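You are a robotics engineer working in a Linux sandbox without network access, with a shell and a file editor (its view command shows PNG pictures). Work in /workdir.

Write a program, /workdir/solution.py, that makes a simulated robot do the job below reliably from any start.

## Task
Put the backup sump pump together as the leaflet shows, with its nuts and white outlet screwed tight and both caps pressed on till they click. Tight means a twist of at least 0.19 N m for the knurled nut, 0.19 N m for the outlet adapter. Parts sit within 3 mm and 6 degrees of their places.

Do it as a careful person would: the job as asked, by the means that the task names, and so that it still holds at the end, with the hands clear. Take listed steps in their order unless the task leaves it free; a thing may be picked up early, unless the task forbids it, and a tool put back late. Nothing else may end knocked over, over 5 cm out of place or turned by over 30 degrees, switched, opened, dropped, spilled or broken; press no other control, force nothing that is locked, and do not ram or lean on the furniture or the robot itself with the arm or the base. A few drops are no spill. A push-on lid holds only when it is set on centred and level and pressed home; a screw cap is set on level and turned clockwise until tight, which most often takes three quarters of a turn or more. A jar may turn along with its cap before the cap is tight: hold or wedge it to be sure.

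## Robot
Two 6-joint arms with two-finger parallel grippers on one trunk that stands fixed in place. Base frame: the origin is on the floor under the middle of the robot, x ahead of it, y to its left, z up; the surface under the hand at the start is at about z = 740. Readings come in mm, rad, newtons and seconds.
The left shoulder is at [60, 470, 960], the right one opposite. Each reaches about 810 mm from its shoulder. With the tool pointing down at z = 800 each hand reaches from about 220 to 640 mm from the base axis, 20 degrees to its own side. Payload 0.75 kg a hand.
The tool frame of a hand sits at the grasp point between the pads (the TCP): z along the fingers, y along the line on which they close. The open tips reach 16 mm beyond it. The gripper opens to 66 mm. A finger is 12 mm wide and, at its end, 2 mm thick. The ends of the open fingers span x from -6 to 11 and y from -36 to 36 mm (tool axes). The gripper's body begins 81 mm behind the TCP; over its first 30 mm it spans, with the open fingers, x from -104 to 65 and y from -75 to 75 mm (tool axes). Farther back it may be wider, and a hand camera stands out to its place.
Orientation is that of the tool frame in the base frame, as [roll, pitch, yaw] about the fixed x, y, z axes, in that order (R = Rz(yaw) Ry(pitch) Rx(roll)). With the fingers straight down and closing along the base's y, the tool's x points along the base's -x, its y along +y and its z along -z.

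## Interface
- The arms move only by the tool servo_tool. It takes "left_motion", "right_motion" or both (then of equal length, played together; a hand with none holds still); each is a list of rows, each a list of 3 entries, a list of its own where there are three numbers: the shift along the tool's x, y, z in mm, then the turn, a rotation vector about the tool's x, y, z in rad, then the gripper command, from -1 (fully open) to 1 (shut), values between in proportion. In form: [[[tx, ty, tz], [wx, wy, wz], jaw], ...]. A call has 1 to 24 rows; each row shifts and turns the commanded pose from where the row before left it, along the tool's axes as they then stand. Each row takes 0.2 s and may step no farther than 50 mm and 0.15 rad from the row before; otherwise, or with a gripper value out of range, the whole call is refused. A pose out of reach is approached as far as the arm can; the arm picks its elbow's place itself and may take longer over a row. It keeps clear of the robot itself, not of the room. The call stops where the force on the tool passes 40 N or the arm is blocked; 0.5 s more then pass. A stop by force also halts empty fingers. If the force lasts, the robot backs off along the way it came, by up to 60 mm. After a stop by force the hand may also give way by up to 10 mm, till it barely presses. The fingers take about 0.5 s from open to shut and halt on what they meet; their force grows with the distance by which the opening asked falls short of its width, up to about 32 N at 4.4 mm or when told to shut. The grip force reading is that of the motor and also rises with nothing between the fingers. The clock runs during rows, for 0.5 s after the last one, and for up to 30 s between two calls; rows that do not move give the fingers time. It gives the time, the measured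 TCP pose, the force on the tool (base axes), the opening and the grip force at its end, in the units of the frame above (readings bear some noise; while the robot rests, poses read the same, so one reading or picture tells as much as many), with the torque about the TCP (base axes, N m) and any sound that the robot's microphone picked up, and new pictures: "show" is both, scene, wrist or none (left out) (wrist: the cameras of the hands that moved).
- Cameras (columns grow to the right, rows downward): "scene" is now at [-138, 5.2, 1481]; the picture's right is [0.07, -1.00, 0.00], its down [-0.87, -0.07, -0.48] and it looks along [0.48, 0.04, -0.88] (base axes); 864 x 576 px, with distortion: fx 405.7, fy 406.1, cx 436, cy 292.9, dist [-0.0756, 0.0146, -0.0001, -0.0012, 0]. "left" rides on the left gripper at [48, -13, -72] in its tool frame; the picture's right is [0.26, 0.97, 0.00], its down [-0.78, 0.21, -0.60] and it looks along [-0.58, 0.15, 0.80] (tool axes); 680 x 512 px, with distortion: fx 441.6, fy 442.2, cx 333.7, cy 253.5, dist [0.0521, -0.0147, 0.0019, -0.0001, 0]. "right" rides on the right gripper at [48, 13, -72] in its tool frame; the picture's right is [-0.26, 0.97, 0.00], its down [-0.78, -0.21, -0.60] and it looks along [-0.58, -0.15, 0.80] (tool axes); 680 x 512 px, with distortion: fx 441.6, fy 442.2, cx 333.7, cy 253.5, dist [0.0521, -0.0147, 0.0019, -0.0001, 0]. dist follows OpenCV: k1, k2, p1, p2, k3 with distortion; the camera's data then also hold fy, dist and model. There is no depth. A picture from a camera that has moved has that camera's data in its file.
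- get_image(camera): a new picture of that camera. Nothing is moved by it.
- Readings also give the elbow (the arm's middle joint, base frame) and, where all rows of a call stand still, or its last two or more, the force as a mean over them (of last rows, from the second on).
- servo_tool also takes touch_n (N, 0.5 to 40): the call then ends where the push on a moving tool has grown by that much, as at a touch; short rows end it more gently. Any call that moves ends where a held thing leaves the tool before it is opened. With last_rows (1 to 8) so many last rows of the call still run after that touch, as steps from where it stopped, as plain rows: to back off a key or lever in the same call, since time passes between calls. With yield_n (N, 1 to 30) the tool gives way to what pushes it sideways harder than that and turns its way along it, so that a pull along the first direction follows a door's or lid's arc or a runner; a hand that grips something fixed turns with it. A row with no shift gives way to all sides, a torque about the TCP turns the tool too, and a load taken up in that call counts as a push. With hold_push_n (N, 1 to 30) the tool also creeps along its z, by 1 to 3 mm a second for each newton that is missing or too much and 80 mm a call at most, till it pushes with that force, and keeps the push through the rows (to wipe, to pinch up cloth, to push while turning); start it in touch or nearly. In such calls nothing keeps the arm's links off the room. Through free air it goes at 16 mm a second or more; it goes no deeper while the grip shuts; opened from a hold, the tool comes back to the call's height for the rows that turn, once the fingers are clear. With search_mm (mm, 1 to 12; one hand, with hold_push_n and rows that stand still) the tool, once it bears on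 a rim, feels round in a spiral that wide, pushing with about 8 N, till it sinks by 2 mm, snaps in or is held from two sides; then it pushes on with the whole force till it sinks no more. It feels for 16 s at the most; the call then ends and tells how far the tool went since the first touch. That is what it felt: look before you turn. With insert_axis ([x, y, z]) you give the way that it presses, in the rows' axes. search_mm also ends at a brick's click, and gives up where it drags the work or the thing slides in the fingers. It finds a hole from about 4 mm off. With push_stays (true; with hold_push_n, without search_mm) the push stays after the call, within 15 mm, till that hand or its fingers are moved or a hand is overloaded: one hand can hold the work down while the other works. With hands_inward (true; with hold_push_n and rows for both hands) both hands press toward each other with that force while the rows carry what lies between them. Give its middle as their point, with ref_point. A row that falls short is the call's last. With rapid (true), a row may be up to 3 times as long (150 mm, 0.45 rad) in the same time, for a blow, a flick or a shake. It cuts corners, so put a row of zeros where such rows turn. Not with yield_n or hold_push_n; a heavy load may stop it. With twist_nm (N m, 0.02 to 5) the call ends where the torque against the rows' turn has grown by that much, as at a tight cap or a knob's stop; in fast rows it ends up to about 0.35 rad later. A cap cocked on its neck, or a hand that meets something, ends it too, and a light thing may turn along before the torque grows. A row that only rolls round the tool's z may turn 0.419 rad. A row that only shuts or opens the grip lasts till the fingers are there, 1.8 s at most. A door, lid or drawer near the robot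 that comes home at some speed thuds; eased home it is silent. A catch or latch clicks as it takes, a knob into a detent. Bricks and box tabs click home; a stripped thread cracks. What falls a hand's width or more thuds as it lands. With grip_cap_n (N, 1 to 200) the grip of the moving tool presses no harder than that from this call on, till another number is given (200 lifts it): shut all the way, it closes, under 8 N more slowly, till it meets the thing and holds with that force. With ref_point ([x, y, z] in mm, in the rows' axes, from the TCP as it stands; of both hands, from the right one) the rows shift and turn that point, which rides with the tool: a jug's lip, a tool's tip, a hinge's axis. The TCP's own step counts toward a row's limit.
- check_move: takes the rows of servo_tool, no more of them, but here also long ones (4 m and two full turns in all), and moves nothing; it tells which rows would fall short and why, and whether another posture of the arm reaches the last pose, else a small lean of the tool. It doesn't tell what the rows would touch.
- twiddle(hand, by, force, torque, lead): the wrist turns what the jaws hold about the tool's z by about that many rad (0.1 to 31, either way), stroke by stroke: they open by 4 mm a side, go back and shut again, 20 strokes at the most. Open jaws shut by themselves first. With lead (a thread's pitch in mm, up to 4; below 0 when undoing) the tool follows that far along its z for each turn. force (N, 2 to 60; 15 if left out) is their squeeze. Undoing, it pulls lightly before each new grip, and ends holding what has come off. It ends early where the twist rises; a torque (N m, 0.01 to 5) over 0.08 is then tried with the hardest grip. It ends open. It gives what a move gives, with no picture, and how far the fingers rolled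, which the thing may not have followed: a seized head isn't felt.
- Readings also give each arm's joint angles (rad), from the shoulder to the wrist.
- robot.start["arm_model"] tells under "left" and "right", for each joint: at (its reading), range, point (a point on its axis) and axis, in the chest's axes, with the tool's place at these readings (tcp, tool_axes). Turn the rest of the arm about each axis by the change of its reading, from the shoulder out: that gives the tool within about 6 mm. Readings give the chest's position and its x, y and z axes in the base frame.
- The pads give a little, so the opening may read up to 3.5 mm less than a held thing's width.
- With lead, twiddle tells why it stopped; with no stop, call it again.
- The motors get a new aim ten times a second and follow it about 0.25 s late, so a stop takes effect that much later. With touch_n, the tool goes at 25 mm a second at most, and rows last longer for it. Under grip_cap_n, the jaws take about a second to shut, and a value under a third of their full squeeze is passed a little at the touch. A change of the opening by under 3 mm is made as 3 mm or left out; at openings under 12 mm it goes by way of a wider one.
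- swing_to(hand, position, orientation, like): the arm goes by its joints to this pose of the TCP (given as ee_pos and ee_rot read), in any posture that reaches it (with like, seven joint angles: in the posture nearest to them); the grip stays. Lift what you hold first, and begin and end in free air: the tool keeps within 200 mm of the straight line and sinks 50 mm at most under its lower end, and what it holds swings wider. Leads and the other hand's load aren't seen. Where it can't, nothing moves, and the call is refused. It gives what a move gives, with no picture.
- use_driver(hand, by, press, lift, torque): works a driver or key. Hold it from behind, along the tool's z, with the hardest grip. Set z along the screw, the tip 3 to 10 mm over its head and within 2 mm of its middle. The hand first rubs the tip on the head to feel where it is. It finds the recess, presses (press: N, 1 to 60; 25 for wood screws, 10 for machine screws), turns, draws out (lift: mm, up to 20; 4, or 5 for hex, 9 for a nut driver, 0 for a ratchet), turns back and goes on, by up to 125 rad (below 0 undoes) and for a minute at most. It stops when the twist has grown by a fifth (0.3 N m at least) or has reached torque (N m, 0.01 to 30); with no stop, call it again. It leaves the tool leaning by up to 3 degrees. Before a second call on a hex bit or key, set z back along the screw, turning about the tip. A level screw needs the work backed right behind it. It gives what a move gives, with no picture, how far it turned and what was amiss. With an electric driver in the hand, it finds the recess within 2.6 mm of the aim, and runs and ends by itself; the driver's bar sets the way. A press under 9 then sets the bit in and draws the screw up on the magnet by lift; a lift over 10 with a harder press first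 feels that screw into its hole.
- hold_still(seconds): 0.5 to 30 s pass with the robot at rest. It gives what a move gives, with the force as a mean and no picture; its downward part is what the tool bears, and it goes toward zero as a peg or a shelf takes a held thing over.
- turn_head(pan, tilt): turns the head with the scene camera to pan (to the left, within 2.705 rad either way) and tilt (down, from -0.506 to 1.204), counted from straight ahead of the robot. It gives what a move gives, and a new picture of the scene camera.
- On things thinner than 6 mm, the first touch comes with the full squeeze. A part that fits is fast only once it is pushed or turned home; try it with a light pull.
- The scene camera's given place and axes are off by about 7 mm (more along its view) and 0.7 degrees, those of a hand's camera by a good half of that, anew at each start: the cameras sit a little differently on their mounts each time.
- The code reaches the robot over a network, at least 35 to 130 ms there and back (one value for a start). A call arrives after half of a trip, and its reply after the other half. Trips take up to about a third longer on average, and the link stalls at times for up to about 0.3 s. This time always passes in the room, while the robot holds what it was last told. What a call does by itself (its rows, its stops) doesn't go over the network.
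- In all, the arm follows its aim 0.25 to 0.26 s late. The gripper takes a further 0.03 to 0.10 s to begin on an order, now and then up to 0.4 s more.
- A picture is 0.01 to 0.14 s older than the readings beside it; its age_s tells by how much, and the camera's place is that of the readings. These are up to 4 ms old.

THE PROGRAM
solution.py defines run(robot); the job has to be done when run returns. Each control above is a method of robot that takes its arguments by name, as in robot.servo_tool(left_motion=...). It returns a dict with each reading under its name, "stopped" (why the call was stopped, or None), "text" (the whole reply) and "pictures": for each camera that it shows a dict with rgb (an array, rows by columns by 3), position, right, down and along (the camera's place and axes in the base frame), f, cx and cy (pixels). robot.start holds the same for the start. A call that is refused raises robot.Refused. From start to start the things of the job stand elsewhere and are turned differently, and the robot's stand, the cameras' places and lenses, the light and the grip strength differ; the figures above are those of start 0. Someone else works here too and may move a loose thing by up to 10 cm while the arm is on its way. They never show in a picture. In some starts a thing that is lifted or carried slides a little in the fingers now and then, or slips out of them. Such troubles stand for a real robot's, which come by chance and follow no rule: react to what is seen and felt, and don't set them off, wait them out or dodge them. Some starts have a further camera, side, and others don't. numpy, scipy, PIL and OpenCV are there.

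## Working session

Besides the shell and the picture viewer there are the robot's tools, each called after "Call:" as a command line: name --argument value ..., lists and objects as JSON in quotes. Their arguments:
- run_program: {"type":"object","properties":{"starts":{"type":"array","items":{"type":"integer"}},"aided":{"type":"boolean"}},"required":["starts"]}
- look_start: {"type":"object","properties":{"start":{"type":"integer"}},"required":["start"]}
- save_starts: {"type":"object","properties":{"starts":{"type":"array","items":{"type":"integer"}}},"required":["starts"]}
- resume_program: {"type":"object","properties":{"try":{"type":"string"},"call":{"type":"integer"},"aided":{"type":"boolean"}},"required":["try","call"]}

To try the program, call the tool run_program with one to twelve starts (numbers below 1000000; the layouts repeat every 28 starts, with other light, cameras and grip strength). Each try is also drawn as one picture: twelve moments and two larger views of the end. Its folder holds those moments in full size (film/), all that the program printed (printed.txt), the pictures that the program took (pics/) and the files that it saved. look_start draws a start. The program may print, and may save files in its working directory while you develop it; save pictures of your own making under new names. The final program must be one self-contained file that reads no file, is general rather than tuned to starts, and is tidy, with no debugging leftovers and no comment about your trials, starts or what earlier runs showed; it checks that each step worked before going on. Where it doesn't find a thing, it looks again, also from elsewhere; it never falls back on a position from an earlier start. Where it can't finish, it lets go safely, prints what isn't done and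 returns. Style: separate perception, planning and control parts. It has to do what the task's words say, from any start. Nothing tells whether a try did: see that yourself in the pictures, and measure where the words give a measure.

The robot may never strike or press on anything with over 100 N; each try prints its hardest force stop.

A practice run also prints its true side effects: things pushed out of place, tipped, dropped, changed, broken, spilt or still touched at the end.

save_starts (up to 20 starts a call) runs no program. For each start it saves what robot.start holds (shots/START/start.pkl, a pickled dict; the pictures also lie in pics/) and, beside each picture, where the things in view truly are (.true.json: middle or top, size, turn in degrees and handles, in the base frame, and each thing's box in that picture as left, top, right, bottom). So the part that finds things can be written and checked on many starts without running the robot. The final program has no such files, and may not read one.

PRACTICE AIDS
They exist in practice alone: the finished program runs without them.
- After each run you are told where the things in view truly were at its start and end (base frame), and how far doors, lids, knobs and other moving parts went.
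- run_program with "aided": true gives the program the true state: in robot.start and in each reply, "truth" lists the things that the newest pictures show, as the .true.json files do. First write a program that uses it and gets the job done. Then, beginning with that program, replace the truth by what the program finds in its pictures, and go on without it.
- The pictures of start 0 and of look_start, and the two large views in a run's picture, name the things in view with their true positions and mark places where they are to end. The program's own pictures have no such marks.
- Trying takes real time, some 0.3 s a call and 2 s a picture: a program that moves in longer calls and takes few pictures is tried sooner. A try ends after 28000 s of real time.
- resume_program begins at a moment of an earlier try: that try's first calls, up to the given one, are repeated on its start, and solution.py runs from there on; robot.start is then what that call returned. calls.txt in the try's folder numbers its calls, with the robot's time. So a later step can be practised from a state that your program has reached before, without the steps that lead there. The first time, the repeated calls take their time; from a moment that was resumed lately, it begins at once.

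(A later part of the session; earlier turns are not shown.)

Call:
run_program --starts '[101,102,103,104,105,106,107,108,109,110,111,112]' --aided true

```text
start 101: the program did not end by itself; ended at 87 s after 22 calls; force stops 0; side effects: none; picture: runs/041_start101/film.png
truly, at the start (base frame, mm): pump housing middle [509.0, 43.0, 782.0], turned -94.0 degrees; impeller shaft middle [640.0, -145.0, 782.0], turned -90.0 degrees; impeller middle [500.0, 493.0, 766.0], turned -170.0 degrees; seal ring middle [427.0, 303.0, 755.0], turned -89.0 degrees; pump motor middle [576.0, 290.0, 776.0], turned -93.0 degrees; check poppet middle [552.0, -392.0, 759.0], turned 60.0 degrees; riser pipe middle [343.0, -119.0, 780.0], turned 88.0 degrees; float rod middle [640.0, -265.0, 811.0], turned -90.0 degrees; float bumper middle [738.0, -273.0, 747.0], turned -38.0 degrees; float middle [652.0, -346.0, 765.0], turned 36.0 degrees; knurled nut middle [619.0, 401.0, 748.0], turned -111.0 degrees; knurled nut middle [558.0, -195.0, 748.0], turned -16.0 degrees; knurled nut middle [376.0, 206.0, 748.0], turned 116.0 degrees; terminal cap middle [406.0, 507.0, 750.0], turned 10.0 degrees; outlet adapter middle [480.0, -329.0, 763.0], turned 8.0 degrees; float stop middle [497.0, -263.0, 749.0], turned -159.0 degrees
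truly, at the end (base frame, mm): pump housing middle [509.0, 43.0, 782.0], turned -94.0 degrees; impeller shaft middle [640.0, -145.0, 782.0], turned -90.0 degrees; impeller middle [500.0, 493.0, 766.0], turned -170.0 degrees; seal ring middle [427.0, 303.0, 755.0], turned -89.0 degrees; pump motor middle [576.0, 290.0, 776.0], turned -93.0 degrees; check poppet middle [552.0, -392.0, 759.0], turned 60.0 degrees; riser pipe middle [343.0, -119.0, 780.0], turned 88.0 degrees; float rod middle [640.0, -265.0, 811.0], turned -90.0 degrees; float bumper middle [738.0, -273.0, 747.0], turned -38.0 degrees; float middle [652.0, -346.0, 765.0], turned 36.0 degrees; knurled nut middle [619.0, 401.0, 748.0], turned -111.0 degrees; knurled nut middle [558.0, -195.0, 748.0], turned -16.0 degrees; knurled nut middle [376.0, 206.0, 748.0], turned 116.0 degrees; terminal cap middle [406.0, 507.0, 750.0], turned 10.0 degrees; outlet adapter middle [480.0, -329.0, 763.0], turned 8.0 degrees; float stop middle [497.0, -263.0, 749.0], turned -159.0 degrees
WATCHDOG 401.45527625083923 457.14148473739624
  File "<frozen runpy>", line 203, in _run_module_as_main
  File "<frozen runpy>", line 88, in _run_code
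  File "solution.py", line 2427, in run
    w,extra=begin(robot);steps=w.steps()
  File "solution.py", line 2413, in begin
    w.persist(w.survey);checkpoint(w,'survey');return w,{}
  File "solution.py", line 2319, in persist
    return step(*arguments)
  File "solution.py", line 1854, in survey
    self.study(hand, picture, least)
  File "solution.py", line 1827, in study
    seen = world.observe(hand, world.develop(hand, picture))
  File "solution.py", line 947, in observe
    verdicts = {thing: self.track(hand, picture, thing) for thing in order}
  File "solution.py", line 901, in track
    measured = self.measure(hand, picture, thing)
  File "solution.py", line 892, in measure
    cover = match(picture, thing.shape, pose, others, min(3.5 * doubt, 90) if doubt > 1.5 else 0)
  File "solution.py", line 595, in match_colours
    filled, share = mean_likeness(inside, material[inside])
  File "solution.py", line 590, in mean_likeness
    free, value = picture.at(picture.free, moved), np.zeros(moved.shape[:2])

start 102: the program ran to its end; ended at 434 s after 124 calls; force stops 0; side effects: none; picture: runs/041_start102/film.png
truly, at the start (base frame, mm): pump housing middle [503.0, 89.0, 782.0], turned -87.0 degrees; impeller shaft middle [590.0, -95.0, 782.0], turned -90.0 degrees; impeller middle [692.0, 542.0, 766.0], turned -80.0 degrees; seal ring middle [376.0, 385.0, 755.0], turned -92.0 degrees; pump motor middle [541.0, 353.0, 776.0], turned -56.0 degrees; check poppet middle [379.0, 36.0, 759.0], turned 55.0 degrees; riser pipe middle [406.0, -235.0, 780.0], turned -16.0 degrees; float rod middle [590.0, -215.0, 811.0], turned -90.0 degrees; float bumper middle [386.0, 152.0, 747.0], turned -59.0 degrees; float middle [712.0, -217.0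, 765.0], turned 100.0 degrees; knurled nut middle [620.0, 167.0, 748.0], turned -62.0 degrees; knurled nut middle [351.0, 201.0, 748.0], turned 142.0 degrees; knurled nut middle [487.0, -206.0, 748.0], turned -20.0 degrees; terminal cap middle [557.0, 496.0, 750.0], turned -36.0 degrees; outlet adapter middle [534.0, -300.0, 763.0], turned 175.0 degrees; float stop middle [319.0, 55.0, 749.0], turned -128.0 degrees
truly, at the end (base frame, mm): pump housing middle [428.0, 171.0, 782.0], turned -76.0 degrees; impeller shaft middle [427.0, 177.0, 784.0], turned -4.0 degrees; impeller middle [690.0, 547.0, 766.0], turned -83.0 degrees; seal ring middle [376.0, 385.0, 755.0], turned -92.0 degrees; pump motor middle [541.0, 353.0, 776.0], turned -56.0 degrees; check poppet middle [379.0, 36.0, 759.0], turned 55.0 degrees; riser pipe middle [406.0, -235.0, 780.0], turned -16.0 degrees; float rod middle [590.0, -215.0, 811.0], turned -90.0 degrees; float bumper middle [330.0, 119.0, 747.0], turned -67.0 degrees; float middle [712.0, -217.0, 765.0], turned 100.0 degrees; knurled nut middle [620.0, 167.0, 748.0], turned -62.0 degrees; knurled nut middle [293.0, 208.0, 748.0], turned 154.0 degrees; knurled nut middle [487.0, -206.0, 748.0], turned -20.0 degrees; terminal cap middle [557.0, 496.0, 750.0], turned -36.0 degrees; outlet adapter middle [534.0, -300.0, 763.0], turned 175.0 degrees; float stop middle [319.0, 55.0, 749.0], turned -128.0 degrees
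given up the impeller is not in the hand

start 103: the program ran to its end; ended at 394 s after 120 calls; force stops 0; side effects: none; picture: runs/041_start103/film.png
truly, at the start (base frame, mm): pump housing middle [501.0, 81.0, 782.0], turned -95.0 degrees; impeller shaft middle [590.0, -145.0, 782.0], turned -90.0 degrees; impeller middle [348.0, 470.0, 766.0], turned -54.0 degrees; seal ring middle [375.0, 335.0, 755.0], turned -90.0 degrees; pump motor middle [653.0, 397.0, 776.0], turned 148.0 degrees; check poppet middle [453.0, -257.0, 759.0], turned 25.0 degrees; riser pipe middle [620.0, -370.0, 780.0], turned 35.0 degrees; float rod middle [590.0, -265.0, 811.0], turned -90.0 degrees; float bumper middle [514.0, -101.0, 747.0], turned 83.0 degrees; float middle [479.0, -162.0, 765.0], turned -39.0 degrees; knurled nut middle [384.0, 236.0, 748.0], turned -95.0 degrees; knurled nut middle [379.0, -143.0, 748.0], turned 45.0 degrees; knurled nut middle [318.0, 205.0, 748.0], turned 90.0 degrees; terminal cap middle [497.0, 485.0, 750.0], turned 60.0 degrees; outlet adapter middle [710.0, -205.0, 763.0], turned -136.0 degrees; float stop middle [317.0, 45.0, 749.0], turned 54.0 degrees
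truly, at the end (base frame, mm): pump housing middle [430.0, 139.0, 782.0], turned -91.0 degrees; impeller shaft middle [430.0, 145.0, 784.0], turned -13.0 degrees; impeller middle [429.0, 146.0, 791.0], turned -99.0 degrees; seal ring middle [431.0, 146.0, 789.0], turned -71.0 degrees; pump motor middle [653.0, 397.0, 776.0], turned 148.0 degrees; check poppet middle [453.0, -257.0, 759.0], turned 25.0 degrees; riser pipe middle [620.0, -370.0, 780.0], turned 35.0 degrees; float rod middle [590.0, -265.0, 811.0], turned -90.0 degrees; float middle [479.0, -162.0, 765.0], turned -39.0 degrees; knurled nut middle [299.0, 249.0, 748.0], turned -94.0 degrees; knurled nut middle [379.0, -143.0, 748.0], turned 45.0 degrees; knurled nut middle [318.0, 205.0, 748.0], turned 90.0 degrees; terminal cap middle [497.0, 485.0, 750.0], turned 60.0 degrees; outlet adapter middle [710.0, -205.0, 763.0], turned -136.0 degrees; float stop middle [317.0, 45.0, 749.0], turned 54.0 degrees; leaflet middle [794.0, 78.0, 873.0], turned -91.0 degrees

start 104: the program did not end by itself; ended at 87 s after 23 calls; force stops 0; side effects: none; picture: runs/041_start104/film.png
truly, at the start (base frame, mm): pump housing middle [595.0, 56.0, 782.0], turned -94.0 degrees; impeller shaft middle [640.0, -145.0, 782.0], turned -90.0 degrees; impeller middle [537.0, 568.0, 766.0], turned -5.0 degrees; seal ring middle [425.0, 335.0, 755.0], turned -90.0 degrees; pump motor middle [591.0, 297.0, 776.0], turned -78.0 degrees; check poppet middle [726.0, -266.0, 759.0], turned 44.0 degrees; riser pipe middle [468.0, -239.0, 780.0], turned 109.0 degrees; float rod middle [640.0, -265.0, 811.0], turned -90.0 degrees; float bumper middle [579.0, -291.0, 747.0], turned 48.0 degrees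; float middle [573.0, -375.0, 765.0], turned 164.0 degrees; knurled nut middle [372.0, 114.0, 748.0], turned 148.0 degrees; knurled nut middle [347.0, -127.0, 748.0], turned 133.0 degrees; knurled nut middle [367.0, 231.0, 748.0], turned -34.0 degrees; terminal cap middle [729.0, 344.0, 750.0], turned 44.0 degrees; outlet adapter middle [555.0, -196.0, 763.0], turned 62.0 degrees; float stop middle [360.0, -9.0, 749.0], turned -80.0 degrees
truly, at the end (base frame, mm): pump housing middle [595.0, 56.0, 782.0], turned -94.0 degrees; impeller shaft middle [640.0, -145.0, 782.0], turned -90.0 degrees; impeller middle [537.0, 568.0, 766.0], turned -5.0 degrees; seal ring middle [425.0, 335.0, 755.0], turned -90.0 degrees; pump motor middle [591.0, 297.0, 776.0], turned -78.0 degrees; check poppet middle [726.0, -266.0, 759.0], turned 44.0 degrees; riser pipe middle [468.0, -239.0, 780.0], turned 109.0 degrees; float rod middle [640.0, -265.0, 811.0], turned -90.0 degrees; float bumper middle [579.0, -291.0, 747.0], turned 48.0 degrees; float middle [573.0, -375.0, 765.0], turned 164.0 degrees; knurled nut middle [372.0, 114.0, 748.0], turned 148.0 degrees; knurled nut middle [347.0, -127.0, 748.0], turned 133.0 degrees; knurled nut middle [367.0, 231.0, 748.0], turned -34.0 degrees; terminal cap middle [729.0, 344.0, 750.0], turned 44.0 degrees; outlet adapter middle [555.0, -196.0, 763.0], turned 62.0 degrees; float stop middle [360.0, -9.0, 749.0], turned -80.0 degrees
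WATCHDOG 401.33296251296997 454.1812262535095
  File "<frozen runpy>", line 203, in _run_module_as_main
  File "<frozen runpy>", line 88, in _run_code
  File "solution.py", line 2427, in run
    w,extra=begin(robot);steps=w.steps()
  File "solution.py", line 2413, in begin
    w.persist(w.survey);checkpoint(w,'survey');return w,{}
  File "solution.py", line 2319, in persist
    return step(*arguments)
  File "solution.py", line 1854, in survey
    self.study(hand, picture, least)
  File "solution.py", line 1827, in study
    seen = world.observe(hand, world.develop(hand, picture))
  File "solution.py", line 947, in observe
    verdicts = {thing: self.track(hand, picture, thing) for thing in order}
  File "solution.py", line 901, in track
    measured = self.measure(hand, picture, thing)
  File "solution.py", line 897, in measure
    return fit and (fit, match(picture, thing.shape, fit.pose, others))
  File "solution.py", line 605, in match_edges
    points, pixels, normals, _, _ = visible_edges(picture, shape, pose, others)
  File "solution.py", line 535, in visible_edges
    shown = shown[cast_scene(scene, unit(placed[shown]))[0] > norm(placed[shown])]
  File "solution.py", line 521, in cast_scene
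    distance, hit = shape.cast(inverse(pose)[:3, 3], rays[near] @ pose[:3, :3])

start 105: the program did not end by itself; ended at 89 s after 24 calls; force stops 0; side effects: none; picture: runs/041_start105/film.png
truly, at the start (base frame, mm): pump housing middle [603.0, 99.0, 782.0], turned -88.0 degrees; impeller shaft middle [640.0, -145.0, 782.0], turned -90.0 degrees; impeller middle [519.0, 466.0, 766.0], turned 180.0 degrees; seal ring middle [455.0, 336.0, 750.0], turned -85.0 degrees; pump motor middle [605.0, 325.0, 776.0], turned -90.0 degrees; check poppet middle [462.0, -377.0, 759.0], turned -124.0 degrees; riser pipe middle [504.0, -232.0, 780.0], turned -11.0 degrees; float rod middle [640.0, -265.0, 811.0], turned -90.0 degrees; float bumper middle [382.0, -147.0, 747.0], turned -157.0 degrees; float middle [597.0, -345.0, 765.0], turned -17.0 degrees; knurled nut middle [371.0, 2.0, 748.0], turned -161.0 degrees; knurled nut middle [551.0, -89.0, 748.0], turned -19.0 degrees; knurled nut middle [364.0, 94.0, 748.0], turned -61.0 degrees; terminal cap middle [672.0, 492.0, 750.0], turned -74.0 degrees; outlet adapter middle [711.0, -352.0, 763.0], turned 178.0 degrees; float stop middle [495.0, -137.0, 749.0], turned 105.0 degrees
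truly, at the end (base frame, mm): pump housing middle [603.0, 99.0, 782.0], turned -88.0 degrees; impeller shaft middle [640.0, -145.0, 782.0], turned -90.0 degrees; impeller middle [519.0, 466.0, 766.0], turned 180.0 degrees; seal ring middle [455.0, 336.0, 750.0], turned -85.0 degrees; pump motor middle [605.0, 325.0, 776.0], turned -90.0 degrees; check poppet middle [462.0, -377.0, 759.0], turned -124.0 degrees; riser pipe middle [504.0, -232.0, 780.0], turned -11.0 degrees; float rod middle [640.0, -265.0, 811.0], turned -90.0 degrees; float bumper middle [382.0, -147.0, 747.0], turned -157.0 degrees; float middle [597.0, -345.0, 765.0], turned -17.0 degrees; knurled nut middle [371.0, 2.0, 748.0], turned -161.0 degrees; knurled nut middle [551.0, -89.0, 748.0], turned -19.0 degrees; knurled nut middle [364.0, 94.0, 748.0], turned -61.0 degrees; terminal cap middle [672.0, 492.0, 750.0], turned -74.0 degrees; outlet adapter middle [711.0, -352.0, 763.0], turned 178.0 degrees; float stop middle [495.0, -137.0, 749.0], turned 105.0 degrees
WATCHDOG 401.6936950683594 465.18926072120667
  File "<frozen runpy>", line 203, in _run_module_as_main
  File "<frozen runpy>", line 88, in _run_code
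  File "solution.py", line 2427, in run
    w,extra=begin(robot);steps=w.steps()
  File "solution.py", line 2413, in begin
    w.persist(w.survey);checkpoint(w,'survey');return w,{}
  File "solution.py", line 2319, in persist
    return step(*arguments)
  File "solution.py", line 1854, in survey
    self.study(hand, picture, least)
  File "solution.py", line 1827, in study
    seen = world.observe(hand, world.develop(hand, picture))
  File "solution.py", line 947, in observe
    verdicts = {thing: self.track(hand, picture, thing) for thing in order}
  File "solution.py", line 908, in track
    self.absorb(hand, thing, fit)
  File "solution.py", line 848, in absorb
    for member in [*self.arms.values(), *self.things]:
  File "solution.py", line 79, in to_twist
    return np.r_[pose[:3, 3], Rotation.from_matrix(pose[:3, :3]).as_rotvec()]
    return res

start 106: the program did not end by itself; ended at 88 s after 24 calls; force stops 0; side effects: none; picture: runs/041_start106/film.png
truly, at the start (base frame, mm): pump housing middle [629.0, 100.0, 782.0], turned -93.0 degrees; impeller shaft middle [690.0, -95.0, 782.0], turned -90.0 degrees; impeller middle [486.0, 514.0, 766.0], turned -16.0 degrees; seal ring middle [475.0, 385.0, 755.0], turned -90.0 degrees; pump motor middle [656.0, 358.0, 776.0], turned 43.0 degrees; check poppet middle [730.0, -165.0, 759.0], turned -104.0 degrees; riser pipe middle [456.0, -262.0, 780.0], turned -33.0 degrees; float rod middle [690.0, -215.0, 811.0], turned -90.0 degrees; float bumper middle [599.0, -121.0, 747.0], turned -163.0 degrees; float middle [505.0, -167.0, 765.0], turned -19.0 degrees; knurled nut middle [502.0, 219.0, 748.0], turned -116.0 degrees; knurled nut middle [480.0, 288.0, 748.0], turned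 -46.0 degrees; knurled nut middle [464.0, 139.0, 748.0], turned 0.0 degrees; terminal cap middle [734.0, 532.0, 750.0], turned -95.0 degrees; outlet adapter middle [609.0, -313.0, 763.0], turned -144.0 degrees; float stop middle [404.0, -61.0, 749.0], turned 8.0 degrees
truly, at the end (base frame, mm): pump housing middle [629.0, 100.0, 782.0], turned -93.0 degrees; impeller shaft middle [690.0, -95.0, 782.0], turned -90.0 degrees; impeller middle [486.0, 514.0, 766.0], turned -16.0 degrees; seal ring middle [475.0, 385.0, 755.0], turned -90.0 degrees; pump motor middle [656.0, 358.0, 776.0], turned 43.0 degrees; check poppet middle [730.0, -165.0, 759.0], turned -104.0 degrees; riser pipe middle [456.0, -262.0, 780.0], turned -33.0 degrees; float rod middle [690.0, -215.0, 811.0], turned -90.0 degrees; float bumper middle [599.0, -121.0, 747.0], turned -163.0 degrees; float middle [505.0, -167.0, 765.0], turned -19.0 degrees; knurled nut middle [502.0, 219.0, 748.0], turned -116.0 degrees; knurled nut middle [480.0, 288.0, 748.0], turned -46.0 degrees; knurled nut middle [464.0, 139.0, 748.0], turned 0.0 degrees; terminal cap middle [734.0, 532.0, 750.0], turned -95.0 degrees; outlet adapter middle [609.0, -313.0, 763.0], turned -144.0 degrees; float stop middle [404.0, -61.0, 749.0], turned 8.0 degrees
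truly, parts that move: utility light switch turns from 0 (shut) to 50 (open) degrees: 50 at the start, 50 to 50 on the way, 50 at the end
WATCHDOG 401.17036032676697 461.71609115600586
  File "<frozen runpy>", line 203, in _run_module_as_main
  File "<frozen runpy>", line 88, in _run_code
  File "solution.py", line 2427, in run
    w,extra=begin(robot);steps=w.steps()
  File "solution.py", line 2413, in begin
    w.persist(w.survey);checkpoint(w,'survey');return w,{}
  File "solution.py", line 2319, in persist
    return step(*arguments)
  File "solution.py", line 1854, in survey
    self.study(hand, picture, least)
  File "solution.py", line 1832, in study
    seen.update(find_missing(world, hand, picture, least))
  File "solution.py", line 1083, in find_missing
    if thing.name not in failed and not find_standing(world, hand, picture, thing):
  File "solution.py", line 1062, in find_standing
    if adopt(world, hand, picture, thing, poses, spread_of(80, up, tilt, 0.01 if thing.shape.round else 0.3), reach):
  File "solution.py", line 1036, in adopt
    fit, cover = world.measure(hand, picture, thing, reach) or (None, None)
  File "solution.py", line 896, in measure
    fit = fit_edges(picture, thing.shape, pose, prior, others, start, 3 + 1.5 * doubt)
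  File "solution.py", line 637, in fit_edges
    motion = pixel_motion(picture, fitted, points, normals)
  File "solution.py", line 551, in pixel_motion
    return np.c_[gradient, np.cross(points, gradient)]
    a = a.astype(dtype)

start 107: the program did not end by itself; ended at 88 s after 24 calls; force stops 0; side effects: none; picture: runs/041_start107/film.png
truly, at the start (base frame, mm): pump housing middle [518.0, 140.0, 782.0], turned -93.0 degrees; impeller shaft middle [590.0, -95.0, 782.0], turned -90.0 degrees; impeller middle [359.0, 535.0, 766.0], turned -116.0 degrees; seal ring middle [381.0, 417.0, 755.0], turned -90.0 degrees; pump motor middle [548.0, 427.0, 776.0], turned -12.0 degrees; check poppet middle [394.0, 40.0, 759.0], turned 158.0 degrees; riser pipe middle [400.0, -43.0, 780.0], turned 26.0 degrees; float rod middle [590.0, -215.0, 811.0], turned -90.0 degrees; float bumper middle [405.0, 228.0, 747.0], turned 110.0 degrees; float middle [637.0, -343.0, 765.0], turned -7.0 degrees; knurled nut middle [352.0, 282.0, 748.0], turned 12.0 degrees; knurled nut middle [345.0, 84.0, 748.0], turned -15.0 degrees; knurled nut middle [496.0, -265.0, 748.0], turned -41.0 degrees; terminal cap middle [526.0, 587.0, 750.0], turned -44.0 degrees; outlet adapter middle [358.0, -181.0, 763.0], turned 9.0 degrees; float stop middle [558.0, -40.0, 749.0], turned -14.0 degrees
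truly, at the end (base frame, mm): pump housing middle [518.0, 140.0, 782.0], turned -93.0 degrees; impeller shaft middle [590.0, -95.0, 782.0], turned -90.0 degrees; impeller middle [359.0, 535.0, 766.0], turned -116.0 degrees; seal ring middle [381.0, 417.0, 755.0], turned -90.0 degrees; pump motor middle [548.0, 427.0, 776.0], turned -12.0 degrees; check poppet middle [394.0, 40.0, 759.0], turned 158.0 degrees; riser pipe middle [400.0, -43.0, 780.0], turned 26.0 degrees; float rod middle [590.0, -215.0, 811.0], turned -90.0 degrees; float bumper middle [405.0, 228.0, 747.0], turned 110.0 degrees; float middle [637.0, -343.0, 765.0], turned -7.0 degrees; knurled nut middle [352.0, 282.0, 748.0], turned 12.0 degrees; knurled nut middle [345.0, 84.0, 748.0], turned -15.0 degrees; knurled nut middle [496.0, -265.0, 748.0], turned -41.0 degrees; terminal cap middle [526.0, 587.0, 750.0], turned -44.0 degrees; outlet adapter middle [358.0, -181.0, 763.0], turned 9.0 degrees; float stop middle [558.0, -40.0, 749.0], turned -14.0 degrees
WATCHDOG 401.44801473617554 456.28908371925354
  File "<frozen runpy>", line 203, in _run_module_as_main
  File "<frozen runpy>", line 88, in _run_code
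  File "solution.py", line 2427, in run
    w,extra=begin(robot);steps=w.steps()
  File "solution.py", line 2413, in begin
    w.persist(w.survey);checkpoint(w,'survey');return w,{}
  File "solution.py", line 2319, in persist
    return step(*arguments)
  File "solution.py", line 1854, in survey
    self.study(hand, picture, least)
  File "solution.py", line 1827, in study
    seen = world.observe(hand, world.develop(hand, picture))
  File "solution.py", line 947, in observe
    verdicts = {thing: self.track(hand, picture, thing) for thing in order}
  File "solution.py", line 908, in track
    self.absorb(hand, thing, fit)
  File "solution.py", line 850, in absorb
    self.covariance -= gain @ fit.information @ link.T

start 108: the program did not end by itself; ended at 122 s after 29 calls; force stops 0; side effects: none; picture: runs/041_start108/film.png
truly, at the start (base frame, mm): pump housing middle [455.0, 93.0, 782.0], turned 7.0 degrees; impeller shaft middle [590.0, -195.0, 782.0], turned -90.0 degrees; impeller middle [707.0, 415.0, 766.0], turned -91.0 degrees; seal ring middle [403.0, 285.0, 750.0], turned -86.0 degrees; pump motor middle [546.0, 273.0, 776.0], turned -88.0 degrees; check poppet middle [640.0, 47.0, 759.0], turned -159.0 degrees; riser pipe middle [456.0, -200.0, 780.0], turned -74.0 degrees; float rod middle [590.0, -315.0, 811.0], turned -90.0 degrees; float bumper middle [400.0, -44.0, 747.0], turned 74.0 degrees; float middle [462.0, -289.0, 765.0], turned 36.0 degrees; knurled nut middle [635.0, -44.0, 748.0], turned -73.0 degrees; knurled nut middle [293.0, -99.0, 748.0], turned 144.0 degrees; knurled nut middle [341.0, -199.0, 748.0], turned -150.0 degrees; terminal cap middle [404.0, 533.0, 750.0], turned -84.0 degrees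; outlet adapter middle [495.0, -118.0, 763.0], turned -50.0 degrees; float stop middle [653.0, -215.0, 749.0], turned -86.0 degrees
truly, at the end (base frame, mm): pump housing middle [455.0, 93.0, 782.0], turned 7.0 degrees; impeller shaft middle [590.0, -195.0, 782.0], turned -90.0 degrees; impeller middle [707.0, 415.0, 766.0], turned -91.0 degrees; seal ring middle [403.0, 285.0, 750.0], turned -86.0 degrees; pump motor middle [546.0, 273.0, 776.0], turned -88.0 degrees; check poppet middle [640.0, 47.0, 759.0], turned -159.0 degrees; riser pipe middle [456.0, -200.0, 780.0], turned -74.0 degrees; float rod middle [590.0, -315.0, 811.0], turned -90.0 degrees; float bumper middle [400.0, -44.0, 747.0], turned 74.0 degrees; float middle [462.0, -289.0, 765.0], turned 36.0 degrees; knurled nut middle [635.0, -44.0, 748.0], turned -73.0 degrees; knurled nut middle [293.0, -99.0, 748.0], turned 144.0 degrees; knurled nut middle [341.0, -199.0, 748.0], turned -150.0 degrees; terminal cap middle [404.0, 533.0, 750.0], turned -84.0 degrees; outlet adapter middle [495.0, -118.0, 763.0], turned -50.0 degrees; float stop middle [653.0, -215.0, 749.0], turned -86.0 degrees

start 109: the program ran to its end; ended at 222 s after 48 calls; force stops 0; side effects: none; picture: runs/041_start109/film.png
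truly, at the start (base frame, mm): pump housing middle [484.0, 43.0, 782.0], turned -89.0 degrees; impeller shaft middle [590.0, -195.0, 782.0], turned -90.0 degrees; impeller middle [450.0, 463.0, 766.0], turned 132.0 degrees; seal ring middle [375.0, 285.0, 755.0], turned -90.0 degrees; pump motor middle [555.0, 282.0, 776.0], turned -163.0 degrees; check poppet middle [326.0, -121.0, 759.0], turned 50.0 degrees; riser pipe middle [464.0, -343.0, 780.0], turned 166.0 degrees; float rod middle [590.0, -315.0, 811.0], turned -90.0 degrees; float bumper middle [602.0, -49.0, 747.0], turned 65.0 degrees; float middle [744.0, -295.0, 765.0], turned 73.0 degrees; knurled nut middle [352.0, 26.0, 748.0], turned -81.0 degrees; knurled nut middle [379.0, -256.0, 748.0], turned -86.0 degrees; knurled nut middle [348.0, 130.0, 748.0], turned -151.0 degrees; terminal cap middle [555.0, 435.0, 750.0], turned -68.0 degrees; outlet adapter middle [448.0, -209.0, 763.0], turned -14.0 degrees; float stop middle [487.0, -134.0, 749.0], turned 9.0 degrees
truly, at the end (base frame, mm): pump housing middle [484.0, 43.0, 782.0], turned -89.0 degrees; impeller shaft middle [590.0, -195.0, 782.0], turned -90.0 degrees; impeller middle [450.0, 463.0, 766.0], turned 132.0 degrees; seal ring middle [375.0, 285.0, 755.0], turned -90.0 degrees; pump motor middle [555.0, 282.0, 776.0], turned -163.0 degrees; check poppet middle [326.0, -121.0, 759.0], turned 50.0 degrees; riser pipe middle [464.0, -343.0, 780.0], turned 166.0 degrees; float rod middle [590.0, -315.0, 811.0], turned -90.0 degrees; float bumper middle [602.0, -49.0, 747.0], turned 65.0 degrees; float middle [744.0, -295.0, 765.0], turned 73.0 degrees; knurled nut middle [309.0, -3.0, 748.0], turned -80.0 degrees; knurled nut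 middle [379.0, -256.0, 748.0], turned -86.0 degrees; knurled nut middle [397.0, 153.0, 748.0], turned -148.0 degrees; terminal cap middle [555.0, 435.0, 750.0], turned -68.0 degrees; outlet adapter middle [448.0, -209.0, 763.0], turned -14.0 degrees; float stop middle [487.0, -134.0, 749.0], turned 9.0 degrees
given up the nut is not seen where it should be

start 110: the program did not end by itself; ended at 88 s after 24 calls; force stops 0; side effects: none; picture: runs/041_start110/film.png
truly, at the start (base frame, mm): pump housing middle [582.0, 32.0, 782.0], turned -98.0 degrees; impeller shaft middle [640.0, -195.0, 782.0], turned -90.0 degrees; impeller middle [553.0, 476.0, 766.0], turned 4.0 degrees; seal ring middle [387.0, 221.0, 749.0], turned -90.0 degrees; pump motor middle [737.0, 327.0, 776.0], turned -80.0 degrees; check poppet middle [735.0, -330.0, 759.0], turned 63.0 degrees; riser pipe middle [443.0, -118.0, 780.0], turned 107.0 degrees; float rod middle [640.0, -315.0, 811.0], turned -90.0 degrees; float bumper middle [697.0, -242.0, 747.0], turned 140.0 degrees; float middle [521.0, -410.0, 765.0], turned -83.0 degrees; knurled nut middle [457.0, 378.0, 748.0], turned 112.0 degrees; knurled nut middle [441.0, 77.0, 748.0], turned -49.0 degrees; knurled nut middle [366.0, 15.0, 748.0], turned 94.0 degrees; terminal cap middle [548.0, 327.0, 750.0], turned 154.0 degrees; outlet adapter middle [404.0, -260.0, 763.0], turned -160.0 degrees; float stop middle [473.0, -258.0, 749.0], turned 16.0 degrees
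truly, at the end (base frame, mm): pump housing middle [582.0, 32.0, 782.0], turned -98.0 degrees; impeller shaft middle [640.0, -195.0, 782.0], turned -90.0 degrees; impeller middle [553.0, 476.0, 766.0], turned 4.0 degrees; seal ring middle [387.0, 221.0, 749.0], turned -90.0 degrees; pump motor middle [737.0, 327.0, 776.0], turned -80.0 degrees; check poppet middle [735.0, -330.0, 759.0], turned 63.0 degrees; riser pipe middle [443.0, -118.0, 780.0], turned 107.0 degrees; float rod middle [640.0, -315.0, 811.0], turned -90.0 degrees; float bumper middle [697.0, -242.0, 747.0], turned 140.0 degrees; float middle [521.0, -410.0, 765.0], turned -83.0 degrees; knurled nut middle [457.0, 378.0, 748.0], turned 112.0 degrees; knurled nut middle [441.0, 77.0, 748.0], turned -49.0 degrees; knurled nut middle [366.0, 15.0, 748.0], turned 94.0 degrees; terminal cap middle [548.0, 327.0, 750.0], turned 154.0 degrees; outlet adapter middle [404.0, -260.0, 763.0], turned -160.0 degrees; float stop middle [473.0, -258.0, 749.0], turned 16.0 degrees
WATCHDOG 400.9421052932739 462.81108713150024
  File "<frozen runpy>", line 203, in _run_module_as_main
  File "<frozen runpy>", line 88, in _run_code
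  File "solution.py", line 2427, in run
    w,extra=begin(robot);steps=w.steps()
  File "solution.py", line 2413, in begin
    w.persist(w.survey);checkpoint(w,'survey');return w,{}
  File "solution.py", line 2319, in persist
    return step(*arguments)
  File "solution.py", line 1854, in survey
    self.study(hand, picture, least)
  File "solution.py", line 1827, in study
    seen = world.observe(hand, world.develop(hand, picture))
  File "solution.py", line 947, in observe
    verdicts = {thing: self.track(hand, picture, thing) for thing in order}
  File "solution.py", line 901, in track
    measured = self.measure(hand, picture, thing)
  File "solution.py", line 892, in measure
    cover = match(picture, thing.shape, pose, others, min(3.5 * doubt, 90) if doubt > 1.5 else 0)
  File "solution.py", line 596, in match_colours
    spilt, _ = mean_likeness(outside, np.full(len(outside), np.bincount(material[own]).argmax()))
  File "solution.py", line 591, in mean_likeness
    for kind in np.unique(materials):
    ret = _unique1d(ar, return_index, return_inverse, return_counts,
    if (hash_unique := _unique_hash(ar_)) is not NotImplemented:

start 111: the program ran to its end; ended at 319 s after 96 calls; force stops 0; side effects: none; picture: runs/041_start111/film.png
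truly, at the start (base frame, mm): pump housing middle [485.0, 153.0, 782.0], turned -91.0 degrees; impeller shaft middle [590.0, -45.0, 782.0], turned -90.0 degrees; impeller middle [452.0, 618.0, 766.0], turned 74.0 degrees; seal ring middle [375.0, 435.0, 755.0], turned -90.0 degrees; pump motor middle [567.0, 460.0, 776.0], turned -155.0 degrees; check poppet middle [297.0, -12.0, 759.0], turned 78.0 degrees; riser pipe middle [433.0, -118.0, 780.0], turned -180.0 degrees; float rod middle [590.0, -165.0, 811.0], turned -90.0 degrees; float bumper middle [503.0, -39.0, 747.0], turned 45.0 degrees; float middle [409.0, -224.0, 765.0], turned -168.0 degrees; knurled nut middle [620.0, 214.0, 748.0], turned 157.0 degrees; knurled nut middle [298.0, 185.0, 748.0], turned -49.0 degrees; knurled nut middle [304.0, -96.0, 748.0], turned -34.0 degrees; terminal cap middle [683.0, 599.0, 750.0], turned -143.0 degrees; outlet adapter middle [314.0, 109.0, 763.0], turned -68.0 degrees; float stop middle [343.0, -188.0, 749.0], turned 166.0 degrees
truly, at the end (base frame, mm): pump housing middle [460.0, 169.0, 782.0], turned -88.0 degrees; impeller shaft middle [460.0, 175.0, 784.0], turned 168.0 degrees; impeller middle [459.0, 175.0, 790.0], turned 16.0 degrees; seal ring middle [460.0, 176.0, 789.0], turned -77.0 degrees; pump motor middle [567.0, 460.0, 776.0], turned -155.0 degrees; check poppet middle [297.0, -12.0, 759.0], turned 78.0 degrees; riser pipe middle [433.0, -118.0, 780.0], turned -180.0 degrees; float rod middle [590.0, -165.0, 811.0], turned -90.0 degrees; float bumper middle [503.0, -39.0, 747.0], turned 45.0 degrees; float middle [409.0, -224.0, 765.0], turned -168.0 degrees; knurled nut middle [620.0, 214.0, 748.0], turned 157.0 degrees; knurled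 nut middle [298.0, 185.0, 748.0], turned -49.0 degrees; knurled nut middle [304.0, -96.0, 748.0], turned -34.0 degrees; terminal cap middle [683.0, 599.0, 750.0], turned -143.0 degrees; outlet adapter middle [314.0, 109.0, 763.0], turned -68.0 degrees; float stop middle [343.0, -188.0, 749.0], turned 166.0 degrees

start 112: the program did not end by itself; ended at 87 s after 23 calls; force stops 0; side effects: none; picture: runs/041_start112/film.png
truly, at the start (base frame, mm): pump housing middle [444.0, -18.0, 782.0], turned 102.0 degrees; impeller shaft middle [590.0, -195.0, 782.0], turned -90.0 degrees; impeller middle [405.0, 451.0, 766.0], turned 157.0 degrees; seal ring middle [402.0, 302.0, 752.0], turned -90.0 degrees; pump motor middle [553.0, 235.0, 776.0], turned 73.0 degrees; check poppet middle [539.0, -438.0, 759.0], turned -144.0 degrees; riser pipe middle [481.0, -465.0, 780.0], turned 126.0 degrees; float rod middle [590.0, -315.0, 811.0], turned -90.0 degrees; float bumper middle [288.0, -32.0, 747.0], turned -90.0 degrees; float middle [422.0, -264.0, 765.0], turned 106.0 degrees; knurled nut middle [431.0, -199.0, 748.0], turned -77.0 degrees; knurled nut middle [603.0, -29.0, 748.0], turned -138.0 degrees; knurled nut middle [379.0, 194.0, 748.0], turned 156.0 degrees; terminal cap middle [667.0, 483.0, 750.0], turned -83.0 degrees; outlet adapter middle [511.0, -361.0, 763.0], turned 91.0 degrees; float stop middle [441.0, -356.0, 749.0], turned 31.0 degrees
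truly, at the end (base frame, mm): pump housing middle [444.0, -18.0, 782.0], turned 102.0 degrees; impeller shaft middle [590.0, -195.0, 782.0], turned -90.0 degrees; impeller middle [405.0, 451.0, 766.0], turned 157.0 degrees; seal ring middle [402.0, 302.0, 752.0], turned -90.0 degrees; pump motor middle [553.0, 235.0, 776.0], turned 73.0 degrees; check poppet middle [539.0, -438.0, 759.0], turned -144.0 degrees; riser pipe middle [481.0, -465.0, 780.0], turned 126.0 degrees; float rod middle [590.0, -315.0, 811.0], turned -90.0 degrees; float bumper middle [288.0, -32.0, 747.0], turned -90.0 degrees; float middle [422.0, -264.0, 765.0], turned 106.0 degrees; knurled nut middle [431.0, -199.0, 748.0], turned -77.0 degrees; knurled nut middle [603.0, -29.0, 748.0], turned -138.0 degrees; knurled nut middle [379.0, 194.0, 748.0], turned 156.0 degrees; terminal cap middle [667.0, 483.0, 750.0], turned -83.0 degrees; outlet adapter middle [511.0, -361.0, 763.0], turned 91.0 degrees; float stop middle [441.0, -356.0, 749.0], turned 31.0 degrees
WATCHDOG 401.2512514591217 463.3417544364929
  File "<frozen runpy>", line 203, in _run_module_as_main
  File "<frozen runpy>", line 88, in _run_code
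  File "solution.py", line 2427, in run
    w,extra=begin(robot);steps=w.steps()
  File "solution.py", line 2413, in begin
    w.persist(w.survey);checkpoint(w,'survey');return w,{}
  File "solution.py", line 2319, in persist
    return step(*arguments)
  File "solution.py", line 1854, in survey
    self.study(hand, picture, least)
  File "solution.py", line 1827, in study
    seen = world.observe(hand, world.develop(hand, picture))
  File "solution.py", line 947, in observe
    verdicts = {thing: self.track(hand, picture, thing) for thing in order}
  File "solution.py", line 901, in track
    measured = self.measure(hand, picture, thing)
  File "solution.py", line 896, in measure
    fit = fit_edges(picture, thing.shape, pose, prior, others, start, 3 + 1.5 * doubt)
  File "solution.py", line 650, in fit_edges
    quality = importance @ ((strengths > 0) & (np.abs(misfit) < 0.6 + 1.5 * blur)) / importance.sum()
    r = gufunc(a, b, signature=signature)
```

```bash
cd /workdir/dev; wc -l src/*; ls; ls ../runs 2>/dev/null | tail -20; ls /workdir
```

```text
    15 src/00_head.py
   181 src/10_geometry.py
   151 src/20_parts.py
   315 src/30_vision.py
   296 src/40_world.py
   185 src/45_bench.py
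   470 src/50_plan.py
   137 src/60_control.py
   283 src/70_skills.py
   309 src/80_job.py
  2342 total
__pycache__
arm0.py
ba.py
ba2.pkl
ba2.py
build.py
cams_008_start3.pkl
ck
core.py
devlib.py
dog.py
ed.py
errm.py
fitfinger.py
geo.py
kin.py
lay.py
ld.py
lg
maps.py
mont.py
mounts.pkl
old
ov.py
posed.pkl
posed.py
shapes.py
src
t1.py
t10.py
t11.py
t12.py
t13.py
t14.py
t15.py
t16.py
t17.py
t18.py
t19.py
t2.py
t20.py
t21.py
t22.py
t23.py
t3.py
t4.py
t5.py
t6.py
t7.py
t8.py
t9.py
tones.pkl
topv.py
vis.py
x1.py
x2.py
x3.py
x4.py
x5.py
x6.py
x7.py
x8.py
y1.py
y2.py
y3.py
y4.py
036_start3
037_start3
038_start0
039_start3
040_start10
040_start22
040_start4
040_start6
041_start101
041_start102
041_start103
041_start104
041_start105
041_start106
041_start107
041_start108
041_start109
041_start110
041_start111
041_start112
dev
pics
runs
shots
solution.py
start0
view
```

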